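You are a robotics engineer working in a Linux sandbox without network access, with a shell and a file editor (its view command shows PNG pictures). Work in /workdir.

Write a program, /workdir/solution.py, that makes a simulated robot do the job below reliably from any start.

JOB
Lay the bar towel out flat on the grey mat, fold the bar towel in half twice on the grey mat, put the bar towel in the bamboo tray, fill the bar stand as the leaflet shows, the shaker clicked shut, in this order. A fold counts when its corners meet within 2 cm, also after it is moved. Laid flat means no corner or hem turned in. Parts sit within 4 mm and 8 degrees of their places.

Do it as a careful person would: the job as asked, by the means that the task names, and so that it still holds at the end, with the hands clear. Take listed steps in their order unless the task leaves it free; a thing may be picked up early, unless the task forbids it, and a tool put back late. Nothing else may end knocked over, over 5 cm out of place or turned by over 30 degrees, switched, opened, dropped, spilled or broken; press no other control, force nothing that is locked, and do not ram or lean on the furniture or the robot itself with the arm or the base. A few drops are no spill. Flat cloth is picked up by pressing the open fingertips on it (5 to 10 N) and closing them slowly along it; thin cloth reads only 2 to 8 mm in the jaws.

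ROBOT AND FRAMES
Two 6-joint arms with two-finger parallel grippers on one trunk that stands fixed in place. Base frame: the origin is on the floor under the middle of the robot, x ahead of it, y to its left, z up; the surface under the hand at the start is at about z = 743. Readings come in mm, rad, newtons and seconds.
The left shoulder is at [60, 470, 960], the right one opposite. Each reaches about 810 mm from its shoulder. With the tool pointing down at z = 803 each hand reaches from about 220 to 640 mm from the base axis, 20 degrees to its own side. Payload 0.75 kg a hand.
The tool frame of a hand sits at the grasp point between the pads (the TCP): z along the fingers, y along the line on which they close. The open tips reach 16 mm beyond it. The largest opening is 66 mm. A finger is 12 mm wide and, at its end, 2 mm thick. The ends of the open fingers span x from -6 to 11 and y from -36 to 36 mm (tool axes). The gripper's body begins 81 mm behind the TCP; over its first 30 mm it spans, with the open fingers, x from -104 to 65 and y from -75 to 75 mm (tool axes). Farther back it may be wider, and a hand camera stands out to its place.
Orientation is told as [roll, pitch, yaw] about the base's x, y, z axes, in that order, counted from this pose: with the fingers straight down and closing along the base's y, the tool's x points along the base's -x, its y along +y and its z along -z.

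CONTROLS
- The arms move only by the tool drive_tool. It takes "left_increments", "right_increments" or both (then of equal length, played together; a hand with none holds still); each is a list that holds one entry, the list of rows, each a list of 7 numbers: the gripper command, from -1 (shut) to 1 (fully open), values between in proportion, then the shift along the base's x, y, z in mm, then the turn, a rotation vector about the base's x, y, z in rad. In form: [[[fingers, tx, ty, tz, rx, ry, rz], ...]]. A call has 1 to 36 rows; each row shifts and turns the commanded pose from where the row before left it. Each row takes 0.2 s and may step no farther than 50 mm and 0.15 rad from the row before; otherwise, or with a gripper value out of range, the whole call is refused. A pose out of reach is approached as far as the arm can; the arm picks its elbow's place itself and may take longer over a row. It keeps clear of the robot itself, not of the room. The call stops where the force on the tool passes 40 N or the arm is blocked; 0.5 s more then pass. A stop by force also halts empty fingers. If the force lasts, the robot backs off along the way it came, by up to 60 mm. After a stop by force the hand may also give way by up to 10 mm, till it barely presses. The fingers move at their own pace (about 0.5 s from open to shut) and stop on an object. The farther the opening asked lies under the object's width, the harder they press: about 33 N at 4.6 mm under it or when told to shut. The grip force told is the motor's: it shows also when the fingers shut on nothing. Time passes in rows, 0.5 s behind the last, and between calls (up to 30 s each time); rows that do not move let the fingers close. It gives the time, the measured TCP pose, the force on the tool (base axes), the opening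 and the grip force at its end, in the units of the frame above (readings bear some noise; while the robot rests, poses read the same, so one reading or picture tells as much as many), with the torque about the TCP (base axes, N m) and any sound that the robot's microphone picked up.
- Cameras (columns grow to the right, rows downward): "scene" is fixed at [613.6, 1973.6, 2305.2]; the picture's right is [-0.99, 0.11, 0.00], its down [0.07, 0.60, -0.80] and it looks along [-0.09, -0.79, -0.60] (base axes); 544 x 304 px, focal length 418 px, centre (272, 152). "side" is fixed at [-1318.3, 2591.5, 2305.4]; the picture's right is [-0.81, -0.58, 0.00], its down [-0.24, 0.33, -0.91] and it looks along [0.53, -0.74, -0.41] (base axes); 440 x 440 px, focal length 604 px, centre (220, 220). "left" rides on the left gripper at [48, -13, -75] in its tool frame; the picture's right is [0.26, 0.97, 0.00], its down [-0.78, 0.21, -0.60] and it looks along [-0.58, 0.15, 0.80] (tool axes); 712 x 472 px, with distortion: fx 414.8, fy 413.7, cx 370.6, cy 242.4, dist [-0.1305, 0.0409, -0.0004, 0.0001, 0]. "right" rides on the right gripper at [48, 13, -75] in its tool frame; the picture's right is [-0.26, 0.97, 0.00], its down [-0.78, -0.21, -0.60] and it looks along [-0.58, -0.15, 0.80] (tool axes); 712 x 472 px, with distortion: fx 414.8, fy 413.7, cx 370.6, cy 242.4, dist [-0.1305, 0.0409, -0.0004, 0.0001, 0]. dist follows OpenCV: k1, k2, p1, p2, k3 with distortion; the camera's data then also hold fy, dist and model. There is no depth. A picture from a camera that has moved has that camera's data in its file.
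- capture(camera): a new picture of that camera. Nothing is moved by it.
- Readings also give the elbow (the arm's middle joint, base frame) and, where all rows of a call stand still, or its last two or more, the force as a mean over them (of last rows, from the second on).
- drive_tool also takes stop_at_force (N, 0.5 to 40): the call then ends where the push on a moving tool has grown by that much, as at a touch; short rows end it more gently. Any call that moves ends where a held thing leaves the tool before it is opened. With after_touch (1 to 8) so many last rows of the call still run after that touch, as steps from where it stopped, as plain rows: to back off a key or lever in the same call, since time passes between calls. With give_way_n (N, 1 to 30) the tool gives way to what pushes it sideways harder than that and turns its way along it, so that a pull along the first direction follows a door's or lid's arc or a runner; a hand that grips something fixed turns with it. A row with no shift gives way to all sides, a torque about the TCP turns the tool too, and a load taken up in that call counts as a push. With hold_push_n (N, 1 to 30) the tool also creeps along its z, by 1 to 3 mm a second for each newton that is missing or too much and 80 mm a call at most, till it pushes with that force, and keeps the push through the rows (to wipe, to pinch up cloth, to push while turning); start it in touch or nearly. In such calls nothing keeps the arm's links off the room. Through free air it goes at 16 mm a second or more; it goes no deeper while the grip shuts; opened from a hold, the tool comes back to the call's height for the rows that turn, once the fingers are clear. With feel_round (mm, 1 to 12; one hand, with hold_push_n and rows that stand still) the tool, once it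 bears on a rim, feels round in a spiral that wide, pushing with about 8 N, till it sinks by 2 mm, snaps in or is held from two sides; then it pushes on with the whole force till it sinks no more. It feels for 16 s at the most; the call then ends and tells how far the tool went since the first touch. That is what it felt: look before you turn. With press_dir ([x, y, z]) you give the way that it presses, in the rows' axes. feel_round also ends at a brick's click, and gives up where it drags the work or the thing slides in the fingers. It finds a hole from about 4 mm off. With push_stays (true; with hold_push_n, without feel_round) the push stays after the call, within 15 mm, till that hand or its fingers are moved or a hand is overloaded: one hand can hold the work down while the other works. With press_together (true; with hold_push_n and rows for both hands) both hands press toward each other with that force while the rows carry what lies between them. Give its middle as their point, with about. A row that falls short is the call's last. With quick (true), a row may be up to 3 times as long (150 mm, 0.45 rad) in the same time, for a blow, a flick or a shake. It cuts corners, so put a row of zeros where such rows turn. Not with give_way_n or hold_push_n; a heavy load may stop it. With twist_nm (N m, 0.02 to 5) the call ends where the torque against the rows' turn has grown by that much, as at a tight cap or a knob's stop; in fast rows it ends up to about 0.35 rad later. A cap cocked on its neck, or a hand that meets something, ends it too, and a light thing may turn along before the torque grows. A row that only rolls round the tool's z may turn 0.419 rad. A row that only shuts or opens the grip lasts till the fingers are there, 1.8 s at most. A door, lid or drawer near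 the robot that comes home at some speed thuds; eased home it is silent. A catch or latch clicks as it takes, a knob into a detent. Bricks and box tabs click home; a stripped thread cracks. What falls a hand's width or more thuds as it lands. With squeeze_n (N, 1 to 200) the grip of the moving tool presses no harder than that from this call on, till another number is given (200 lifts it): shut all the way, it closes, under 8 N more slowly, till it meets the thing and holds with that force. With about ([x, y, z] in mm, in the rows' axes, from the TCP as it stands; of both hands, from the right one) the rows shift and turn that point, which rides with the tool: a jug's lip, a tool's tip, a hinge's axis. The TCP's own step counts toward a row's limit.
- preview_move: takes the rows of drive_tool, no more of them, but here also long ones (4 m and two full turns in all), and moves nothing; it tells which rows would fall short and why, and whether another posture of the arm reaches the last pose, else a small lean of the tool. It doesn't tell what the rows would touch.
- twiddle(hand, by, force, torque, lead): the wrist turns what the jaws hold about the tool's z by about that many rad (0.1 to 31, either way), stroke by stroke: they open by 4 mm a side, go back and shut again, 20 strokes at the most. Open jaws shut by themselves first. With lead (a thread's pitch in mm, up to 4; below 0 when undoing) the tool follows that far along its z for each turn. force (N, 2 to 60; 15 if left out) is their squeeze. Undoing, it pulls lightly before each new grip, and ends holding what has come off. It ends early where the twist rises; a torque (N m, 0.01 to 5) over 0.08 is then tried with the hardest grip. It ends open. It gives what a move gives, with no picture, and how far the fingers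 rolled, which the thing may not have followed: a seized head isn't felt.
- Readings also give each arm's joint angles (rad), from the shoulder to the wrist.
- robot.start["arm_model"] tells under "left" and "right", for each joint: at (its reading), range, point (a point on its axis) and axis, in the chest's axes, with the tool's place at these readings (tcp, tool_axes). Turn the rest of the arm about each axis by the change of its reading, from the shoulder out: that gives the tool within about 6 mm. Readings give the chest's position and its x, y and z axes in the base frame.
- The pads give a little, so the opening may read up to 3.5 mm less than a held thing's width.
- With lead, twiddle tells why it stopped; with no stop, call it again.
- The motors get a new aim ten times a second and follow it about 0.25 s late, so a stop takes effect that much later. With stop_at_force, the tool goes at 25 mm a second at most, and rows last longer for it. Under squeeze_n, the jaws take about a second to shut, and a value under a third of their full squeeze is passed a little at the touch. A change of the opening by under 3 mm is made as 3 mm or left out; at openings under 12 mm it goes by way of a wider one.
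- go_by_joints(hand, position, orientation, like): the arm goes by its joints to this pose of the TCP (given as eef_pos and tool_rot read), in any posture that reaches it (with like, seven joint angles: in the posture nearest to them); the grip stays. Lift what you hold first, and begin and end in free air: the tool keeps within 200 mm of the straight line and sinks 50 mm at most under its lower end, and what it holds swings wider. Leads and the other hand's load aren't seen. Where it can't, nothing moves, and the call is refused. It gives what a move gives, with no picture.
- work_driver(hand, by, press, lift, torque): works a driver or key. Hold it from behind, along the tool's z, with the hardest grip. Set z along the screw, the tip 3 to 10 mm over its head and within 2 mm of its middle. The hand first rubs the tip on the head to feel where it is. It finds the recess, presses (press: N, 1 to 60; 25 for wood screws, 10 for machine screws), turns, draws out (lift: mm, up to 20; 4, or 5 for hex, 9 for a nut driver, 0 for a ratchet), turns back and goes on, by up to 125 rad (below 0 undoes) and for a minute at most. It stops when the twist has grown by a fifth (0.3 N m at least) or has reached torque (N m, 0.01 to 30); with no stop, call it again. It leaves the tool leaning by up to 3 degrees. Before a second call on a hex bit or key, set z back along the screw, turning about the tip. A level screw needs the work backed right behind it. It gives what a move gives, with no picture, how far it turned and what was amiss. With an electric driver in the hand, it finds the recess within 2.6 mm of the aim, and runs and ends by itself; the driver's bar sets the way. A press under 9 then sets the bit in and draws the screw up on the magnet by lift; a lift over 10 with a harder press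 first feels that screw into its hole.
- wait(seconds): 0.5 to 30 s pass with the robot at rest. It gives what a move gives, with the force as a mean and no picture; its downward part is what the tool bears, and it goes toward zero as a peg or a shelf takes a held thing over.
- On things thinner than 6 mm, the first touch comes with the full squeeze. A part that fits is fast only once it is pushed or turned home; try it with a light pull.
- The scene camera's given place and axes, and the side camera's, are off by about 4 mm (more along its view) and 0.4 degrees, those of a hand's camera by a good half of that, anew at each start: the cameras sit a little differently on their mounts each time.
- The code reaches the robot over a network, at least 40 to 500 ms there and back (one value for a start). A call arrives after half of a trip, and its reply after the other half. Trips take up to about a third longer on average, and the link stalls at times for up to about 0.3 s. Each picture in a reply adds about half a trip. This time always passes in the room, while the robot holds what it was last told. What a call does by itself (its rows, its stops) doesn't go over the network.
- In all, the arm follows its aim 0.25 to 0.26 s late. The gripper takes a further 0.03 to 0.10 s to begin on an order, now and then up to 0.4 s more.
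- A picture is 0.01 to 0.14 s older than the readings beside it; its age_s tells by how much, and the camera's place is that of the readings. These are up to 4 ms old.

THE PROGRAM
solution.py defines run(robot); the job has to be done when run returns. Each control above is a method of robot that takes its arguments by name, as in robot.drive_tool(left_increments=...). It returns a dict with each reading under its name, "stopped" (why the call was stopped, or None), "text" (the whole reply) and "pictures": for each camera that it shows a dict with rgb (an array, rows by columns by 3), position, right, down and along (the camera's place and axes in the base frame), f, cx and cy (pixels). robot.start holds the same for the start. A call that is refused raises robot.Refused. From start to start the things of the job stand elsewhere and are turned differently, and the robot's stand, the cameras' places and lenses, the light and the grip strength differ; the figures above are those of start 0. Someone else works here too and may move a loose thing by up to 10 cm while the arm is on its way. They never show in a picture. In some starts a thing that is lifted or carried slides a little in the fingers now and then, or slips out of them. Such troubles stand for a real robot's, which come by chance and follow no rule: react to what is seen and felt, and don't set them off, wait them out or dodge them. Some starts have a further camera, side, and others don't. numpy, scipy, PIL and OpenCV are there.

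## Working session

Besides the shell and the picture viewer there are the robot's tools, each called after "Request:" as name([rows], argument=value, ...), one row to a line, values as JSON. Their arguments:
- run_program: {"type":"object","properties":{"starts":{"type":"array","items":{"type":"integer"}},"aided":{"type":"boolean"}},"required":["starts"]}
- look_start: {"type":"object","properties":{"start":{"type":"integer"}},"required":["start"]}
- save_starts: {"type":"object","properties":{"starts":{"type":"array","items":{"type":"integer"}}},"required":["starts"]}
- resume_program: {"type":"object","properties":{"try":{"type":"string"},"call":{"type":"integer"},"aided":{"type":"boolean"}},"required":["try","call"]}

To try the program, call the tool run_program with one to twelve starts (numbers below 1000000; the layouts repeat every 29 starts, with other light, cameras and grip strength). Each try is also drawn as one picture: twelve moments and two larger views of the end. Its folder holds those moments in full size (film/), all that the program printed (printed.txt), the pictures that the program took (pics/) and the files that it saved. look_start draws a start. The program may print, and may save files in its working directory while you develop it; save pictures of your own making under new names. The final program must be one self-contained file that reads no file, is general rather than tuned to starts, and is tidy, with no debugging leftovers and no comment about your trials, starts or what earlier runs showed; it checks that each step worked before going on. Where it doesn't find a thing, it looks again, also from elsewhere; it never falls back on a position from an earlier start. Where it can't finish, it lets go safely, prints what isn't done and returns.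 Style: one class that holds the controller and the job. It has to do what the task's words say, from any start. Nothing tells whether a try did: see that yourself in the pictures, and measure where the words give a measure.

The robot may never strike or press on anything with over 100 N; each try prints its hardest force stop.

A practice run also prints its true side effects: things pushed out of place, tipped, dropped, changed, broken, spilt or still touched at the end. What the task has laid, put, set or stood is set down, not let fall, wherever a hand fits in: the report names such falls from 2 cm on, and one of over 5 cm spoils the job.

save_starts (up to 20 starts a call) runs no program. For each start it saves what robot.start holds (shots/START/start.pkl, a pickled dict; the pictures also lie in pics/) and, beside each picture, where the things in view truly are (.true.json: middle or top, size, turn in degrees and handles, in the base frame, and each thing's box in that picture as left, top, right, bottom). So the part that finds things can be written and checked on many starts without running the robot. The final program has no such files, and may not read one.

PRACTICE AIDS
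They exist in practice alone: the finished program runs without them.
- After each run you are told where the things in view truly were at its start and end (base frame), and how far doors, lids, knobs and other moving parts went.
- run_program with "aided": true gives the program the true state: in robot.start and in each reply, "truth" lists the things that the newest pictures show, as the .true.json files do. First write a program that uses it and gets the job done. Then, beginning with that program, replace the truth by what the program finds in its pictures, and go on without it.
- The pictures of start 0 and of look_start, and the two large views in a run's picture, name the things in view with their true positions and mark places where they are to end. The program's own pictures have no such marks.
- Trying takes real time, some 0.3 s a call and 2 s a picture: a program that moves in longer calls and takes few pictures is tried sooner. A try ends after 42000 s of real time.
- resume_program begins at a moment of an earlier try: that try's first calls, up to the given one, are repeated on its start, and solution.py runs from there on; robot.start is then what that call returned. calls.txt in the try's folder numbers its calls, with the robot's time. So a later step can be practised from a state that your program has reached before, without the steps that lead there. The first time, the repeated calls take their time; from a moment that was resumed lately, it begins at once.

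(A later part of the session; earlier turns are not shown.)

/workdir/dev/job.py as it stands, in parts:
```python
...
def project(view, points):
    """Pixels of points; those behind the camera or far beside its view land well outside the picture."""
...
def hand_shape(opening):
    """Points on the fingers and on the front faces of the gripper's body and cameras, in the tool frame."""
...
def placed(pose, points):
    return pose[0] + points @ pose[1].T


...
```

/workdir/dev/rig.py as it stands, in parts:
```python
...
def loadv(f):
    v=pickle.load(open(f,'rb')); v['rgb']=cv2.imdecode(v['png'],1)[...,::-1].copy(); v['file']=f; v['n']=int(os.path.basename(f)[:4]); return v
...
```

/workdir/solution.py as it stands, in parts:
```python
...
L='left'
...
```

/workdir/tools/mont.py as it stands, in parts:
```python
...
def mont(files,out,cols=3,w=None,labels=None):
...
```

```bash
cd /workdir && cat > tools/inh.py <<'E'
import sys; sys.path[:0]=['/workdir/dev','/workdir/tools']
from rig import *; from mont import mont
def overs(d):
    for l in open(d+'/out.txt'):
        w=l.split()
        if len(w)>2 and w[1]=='plan': name=w[2]
        if len(w)>2 and w[1]=='over': yield name,loadv(f'{d}/v/{int(w[0][1:-1]):04d}_left.pkl'),l
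if __name__=='__main__':
  ims=[];L=[]
  for d in ('runs/036_start19','runs/036_start9'):
    seen=set()
    for name,v,l in overs(d):
        if name in seen: continue
        seen.add(name); im=v['rgb'][...,::-1].copy(); H=hand_shape(v['gap'])
        for sd in (1,-1):
            P=project(v,placed(v['tool'],H[(H[:,2]>-56)&(H[:,1]*sd>0)])); cv2.polylines(im,[cv2.convexHull(P.astype(np.int32))],True,(0,255,0),1)
        ims.append(im[::-1,::-1].copy()); L.append(name)
  mont(ims,'view/a.jpg',4,400,L)
E
python3 tools/inh.py
```

```text
(no output)
```

View /workdir/view/a.jpg

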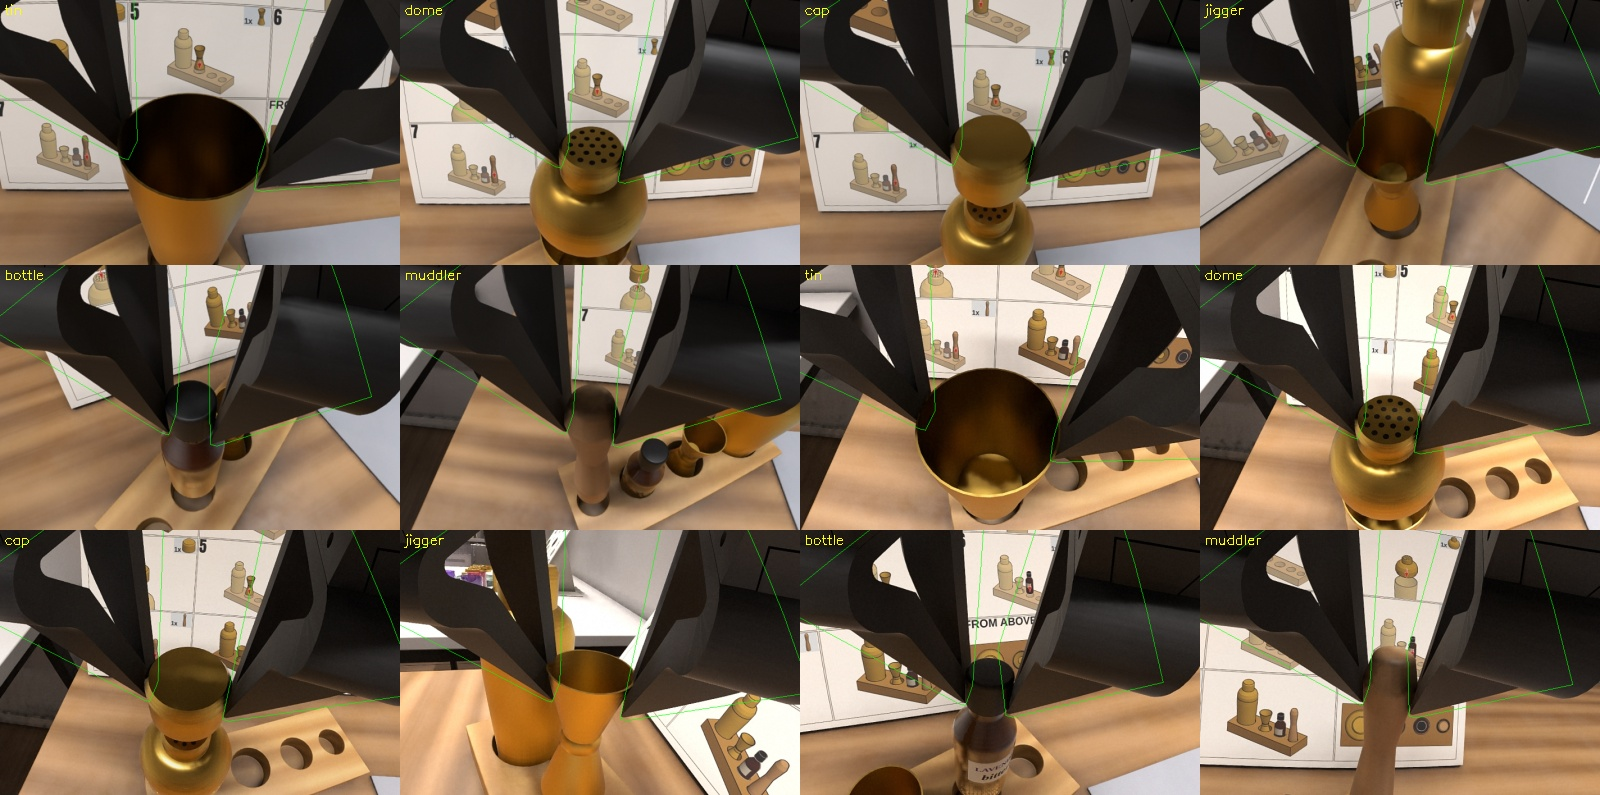

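```bash
cd /workdir && wc -l src/* && cat src/00_head.py src/05_funcs.py
```

```text
   70 src/00_head.py
  226 src/05_funcs.py
  239 src/10_arm.py
  179 src/20_calib.py
  119 src/30_cloth_vision.py
  292 src/40_towel.py
  146 src/50_bar_vision.py
  204 src/60_bar.py
    4 src/90_main.py
 1479 total
"""Fold the bar towel into its tray, then fill the bar stand as the leaflet shows.

Lengths are in mm and angles in rad. A pose is a pair (position, rotation matrix) in the base frame.
"""
import cv2
import numpy as np
from scipy import ndimage
from scipy.optimize import least_squares
from scipy.spatial.transform import Rotation

HANDS = ("left", "right")
SIDE = {"left": 1, "right": -1}
OTHER = {"left": "right", "right": "left"}
UP = np.array([0.0, 0.0, 1.0])
FINGERS_DOWN = np.diag([-1.0, 1.0, -1.0])

JOINTS = [0, 1, 3, 4, 5, 6]
# How far each joint trails its command: by friction, and for each N m of load by more friction and by yielding.
JOINT_PLAY = np.array([2.7, 7.0, 2.0, 2.6, 4.2, 2.4]) * 1e-3
LOAD_PLAY = 1.8e-3
JOINT_GIVE = np.array([8.0, 4.5, 5.5, 12.0, 12.0, 0.0]) * 1e-3
# Expected size of an arm's errors: joint zeros, bending per N m of its own weight, shift of its foot.
ARM_ERROR = np.r_[np.radians([1, 1, 1, 3, 3, 3]), np.radians([0.01, 0.1, 0.2, 0.3, 0.6, 0.3]), 6, 3, 2]

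FULL_OPENING = 66.0
TIP = np.array([3.5, 0.0, 15.7])
PAD = np.array([3.0, 0.0, 8.0])
# Straight edges of a finger in the tool frame; y counts outward from the pad.
FINGER_EDGES = np.array([[[7.0, 0.0, 15.65], [0.0, 0.0, 15.69]],
                         [[-2.91, 0.32, 12.0], [-12.57, 2.97, -15.0]],
                         [[8.78, 3.97, 12.0], [13.31, 13.18, -10.0]]])

TABLE_Z = 740.0
MAT_Z = 743.0
MAT_HALF = np.array([170.0, 220.0])
CLOTH_Z = MAT_Z + 1
TRAY_Z = 746.0
TRAY_RIM_Z = 762.0
TRAY_HALF = np.array([101.5, 126.5])
CHART_ORIGIN = np.array([160.0, -720.0, 0.0])
CHART_SIZE = (720, 1400)

TOWEL_HALF = np.array([136.0, 188.0])
PINCH_DEPTH = 32.0
FLAT_CORNER = 0.4
HEM_INSET = 13.0
STUB = 10.0
CLOTH_GAP = 0.25
PLEAT = 52.0
BITE = 38.0
EDGE_ROLL = 0.35

# Outlines of the round bar parts: pairs of height and radius, from the foot up.
PROFILES = {name: np.array(profile, float) for name, profile in {
    "tin": [(0, 24.5), (75, 27.8), (100, 28.4)],
    "dome": [(0, 26.5), (7.9, 26.5), (8, 28.8), (18, 28.8), (26, 26), (32, 20), (36, 12.6), (48.5, 12)],
    "cap": [(0, 16.8), (20, 16.8), (23, 14.8)],
    "jigger": [(0, 17.5), (35, 9), (39, 9), (74, 17.2)],
    "bottle": [(0, 14), (3, 15.4), (55, 15.5), (67, 7.5), (72.9, 7.5), (73, 9.3), (90, 9.3)],
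    "muddler": [(0, 12.5), (30, 13), (75, 8.7), (112, 11.5), (123, 8.5)]}.items()}
# The stand's holes: distance along it from its middle, and radius.
HOLES = {"tin": (-74.7, 27.1), "jigger": (-8.2, 19.6), "bottle": (43.9, 17.2), "muddler": (89.3, 14.6)}
STAND_HALF = np.array([110.0, 40.0])
STAND_Z = 770.0
OVER_BAR_Z = 940.0
GOOD_FIT = 0.5
LABEL_DEGREES = 125
# For each part, in the leaflet's order: the height at which it is gripped, and how deep it sinks into its seat.
GRIPS = {"tin": (94, 22), "dome": (45, 8), "cap": (15, 13.5), "jigger": (69, 22), "bottle": (81, 22), "muddler": (111, 22)}
SITS_ON = {"dome": "tin", "cap": "dome"}


class Trouble(Exception):
    """A step of the job cannot be carried out."""


def norm(v):
    return np.linalg.norm(v, axis=-1)


def unit(v):
    v = np.asarray(v, float)
    return v / np.maximum(np.linalg.norm(v, axis=-1, keepdims=True), 1e-12)


def turn(vector):
    return Rotation.from_rotvec(vector).as_matrix()


def turn_vector(matrix):
    return Rotation.from_matrix(matrix).as_rotvec()


def wrap(angle):
    return (angle + np.pi) % (2 * np.pi) - np.pi


def bearing(v):
    return np.arctan2(v[1], v[0])


def compass(angle):
    return np.stack([np.cos(angle), np.sin(angle), np.zeros_like(angle)], axis=-1)


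def at_height(point, z):
    return np.array([point[0], point[1], z], float)


def attitude(heading, lean=0.0, spin=0.0):
    """Tool rotation with the fingers swung by lean from straight down toward heading, then spun about them."""
    return turn(heading * UP) @ turn([0.0, -lean, 0.0]) @ FINGERS_DOWN @ turn(-spin * UP)


def increments(poses):
    """Rows of shift and turn that lead through poses."""
    return np.array([np.r_[b[0] - a[0], turn_vector(b[1] @ a[1].T)] for a, b in zip(poses, poses[1:])])


def sample(image, pixels):
    """Interpolated values of a one-channel image at (column, row) places of any shape."""
    return ndimage.map_coordinates(image, [pixels[..., 1], pixels[..., 0]], order=1, mode="nearest")


def soften(residuals, scale):
    """Residuals under a Cauchy loss, so that outliers weigh little in a least-squares fit."""
    return np.sign(residuals) * scale * np.sqrt(np.log1p((residuals / scale) ** 2))


def lens_rays(view, pixels):
    """Rays through pixels, in the camera's axes."""
    pixels = np.asarray(pixels, float).reshape(-1, 1, 2)
    if not len(pixels):
        return np.zeros((0, 3))
    matrix = np.array([[view["f"], 0, view["cx"]], [0, view["fy"], view["cy"]], [0, 0, 1]])
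    flat = cv2.undistortPointsIter(pixels, matrix, np.asarray(view["dist"]), None, None, (3, 20, 1e-6))
    return np.c_[flat.reshape(-1, 2), np.ones(len(pixels))]


def rays(view, pixels):
    return unit(lens_rays(view, pixels) @ view["axes"].T)


def on_level(view, pixels, z):
    """Where the rays through pixels meet the level plane at height z."""
    ray = rays(view, pixels)
    return view["eye"] + ray * ((z - view["eye"][2]) / np.minimum(ray[:, 2], -1e-3))[:, None]


def project(view, points):
    """Pixels of points; those behind the camera or far beside its view land well outside the picture."""
    local = (np.asarray(points, float) - view["eye"]) @ view["axes"]
    flat = np.clip(local[..., :2] / np.maximum(local[..., 2:], 1e-3), -3, 3)
    x, y = flat[..., 0], flat[..., 1]
    k1, k2, p1, p2, k3 = view["dist"]
    r2 = x * x + y * y
    radial = 1 + r2 * (k1 + r2 * (k2 + r2 * k3))
    u = x * radial + 2 * p1 * x * y + p2 * (r2 + 2 * x * x)
    v = y * radial + p1 * (r2 + 2 * y * y) + 2 * p2 * x * y
    return np.stack([view["f"] * u + view["cx"], view["fy"] * v + view["cy"]], axis=-1)


def in_picture(view, pixels, margin=4):
    size = np.array(view["rgb"].shape[1::-1])
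    return ((pixels >= margin) & (pixels < size - margin)).all(axis=-1)


def meet(origins, directions):
    """The point nearest to several rays, and its largest distance from them."""
    across = np.eye(3) - np.einsum("ni,nj->nij", directions, directions)
    point = np.linalg.lstsq(across.sum(0), np.einsum("nij,nj->i", across, origins), rcond=None)[0]
    return point, norm(np.einsum("nij,nj->ni", across, point - np.asarray(origins))).max()


def disc(radius):
    return cv2.getStructuringElement(cv2.MORPH_ELLIPSE, (2 * radius + 1, 2 * radius + 1))


def grow(mask, radius):
    """Dilate a mask, or erode it for a negative radius."""
    change = cv2.dilate if radius > 0 else cv2.erode
    return change(mask.astype(np.uint8), disc(abs(radius))) > 0


def magenta(rgb):
    """How far a colour lies from green: high for the towel, near zero for greys, low for wood, lowest for gold."""
    image = np.log(cv2.GaussianBlur(rgb.astype(np.float32), (0, 0), 0.8) + 15)
    return image[..., 0] + image[..., 2] - 2 * image[..., 1]


def chart(view, image, z):
    """A picture redrawn on the level plane at height z, indexed by x and y in mm from CHART_ORIGIN."""
    x, y = np.mgrid[:CHART_SIZE[0] // 4, :CHART_SIZE[1] // 4] * 4 + 1.5
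    pixels = project(view, np.dstack([x, y, np.full(x.shape, z)]) + CHART_ORIGIN).astype(np.float32)
    return cv2.remap(image.astype(np.float32), cv2.resize(pixels, CHART_SIZE[::-1]), None, cv2.INTER_LINEAR)


def on_chart(image, points):
    return sample(image.astype(np.float32, copy=False), (np.asarray(points) - CHART_ORIGIN)[..., 1::-1])


def chart_points(cells, z):
    return np.c_[cells, np.full(len(cells), z)] + CHART_ORIGIN


def largest_patch(mask):
    labels, count = ndimage.label(mask)
    return labels == 1 + np.bincount(labels.ravel())[1:].argmax() if count else mask


def fit_line(points):
    """Middle and direction (from the first point toward the last) of a line through points, and their scatter."""
    middle = points.mean(0)
    _, spread, axes = np.linalg.svd(points - middle, full_matrices=False)
    return middle, axes[0] * np.sign(axes[0] @ (points[-1] - points[0]) + 1e-9), spread[1] / np.sqrt(len(points))


def outline(mask, z):
    """Points 1 mm apart, anticlockwise around a patch of the chart."""
    contour = max(cv2.findContours(mask.astype(np.uint8), cv2.RETR_EXTERNAL, cv2.CHAIN_APPROX_NONE)[0], key=len)
    cells = ndimage.gaussian_filter1d(contour[:, 0, ::-1].astype(float), 1.5, axis=0, mode="wrap")
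    length = np.r_[0, np.cumsum(norm(np.diff(cells, axis=0)))]
    return chart_points(np.column_stack([np.interp(np.arange(length[-1]), length, column) for column in cells.T]), z)


def rectangle(points):
    """Middle, axes (nearest to the base's) and size of a patch that is about rectangular."""
    angle = np.radians(cv2.minAreaRect(points[:, :2].astype(np.float32))[2])
    axes = turn(wrap(4 * angle) / 4 * UP)
    low, high = np.percentile(points @ axes, [2, 98], axis=0)
    return axes @ (low + high) / 2, axes, (high - low)[:2] / 0.96


def depth_in(profile, points):
    """How far points lie inside a round part, given in the part's own axes; negative outside."""
    heights, radii = profile.T
    inward = np.interp(points[..., 2], heights, radii) - norm(points[..., :2])
    level = np.minimum(points[..., 2] - heights[0], heights[-1] - points[..., 2])
    return np.where(np.maximum(inward, level) < 0, -np.hypot(inward, level), np.minimum(inward, level))


def hidden_by(profile, eye, points, behind=False):
    """Whether a round part lies on the lines of sight before points, or also behind them; all in the part's axes."""
    way = unit(points - eye)
    size = profile[-1, 0] / 2 + 20
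    lengths = (way @ (profile[-1, 0] / 2 * UP - eye))[:, None] + np.linspace(-size, size, 50)
    inside = depth_in(profile, eye + lengths[..., None] * way[:, None]) > 0.3
    return (inside & (behind | (lengths < norm(points - eye)[:, None]))).any(1)


def ring(height, radius):
    """Points about 4 mm apart on a level circle, and its tangents there."""
    angles = np.linspace(0, 2 * np.pi, int(1.6 * radius), endpoint=False)
    return radius * compass(angles) + height * UP, compass(angles + np.pi / 2)


def silhouette(profile, eye):
    """Points and tangents of a round part's outline and top rim as seen from an eye, in the part's axes."""
    pieces = [ring(*vertex) for vertex in profile[::-1]]
    for (z0, r0), (z1, r1) in zip(profile, profile[1:]):
        cosine = (r0 + (r1 - r0) / (z1 - z0) * (eye[2] - z0)) / norm(eye[:2])
        for way in (1, -1) if abs(cosine) < 1 else ():
            out = compass(bearing(eye) + way * np.arccos(cosine))
            line = np.linspace(r0 * out + z0 * UP, r1 * out + z1 * UP, int((z1 - z0) / 5) + 2)
            pieces.append((line, np.tile(unit(line[1] - line[0]), (len(line), 1))))
    points, tangents = map(np.concatenate, zip(*pieces))
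    keep = ~hidden_by(profile, eye, points, True) | (points[:, 2] == min(profile[-1, 0], eye[2]))
    return points[keep], tangents[keep]


def hand_shape(opening):
    """Points on the fingers and on the front faces of the gripper's body and cameras, in the tool frame."""
    points = []
    for z in np.linspace(-81, 16, 15):
        low, high, thick = (np.interp(z, [-55, -12, 16], ends) for ends in ([-30, -12, -2], [30, 14, 9], [22, 13, 3]))
        points += [(x, side * (opening / 2 + y), z) for x in np.linspace(low, high, 5) for y in (0, thick) for side in (1, -1)]
    for low, high, half, z in ((-28, 28, 75, -81), (35, 68, 35, -72), (-110, -40, 25, -100)):
        points += [(x, y, z) for x in np.linspace(low, high, 6) for y in np.linspace(-half, half, half // 6 + 1)]
    return np.array(points)


def placed(pose, points):
    return pose[0] + points @ pose[1].T


def raised(pose, height):
    return pose[0] + height * UP, pose[1]


def grip_pose(name, foot, heading, lean):
    rotation = attitude(heading, lean)
    return foot + GRIPS[name][0] * UP - rotation @ PAD, rotation


def grip_width(name):
    return 2 * np.interp(GRIPS[name][0] + 3, *PROFILES[name].T)
```

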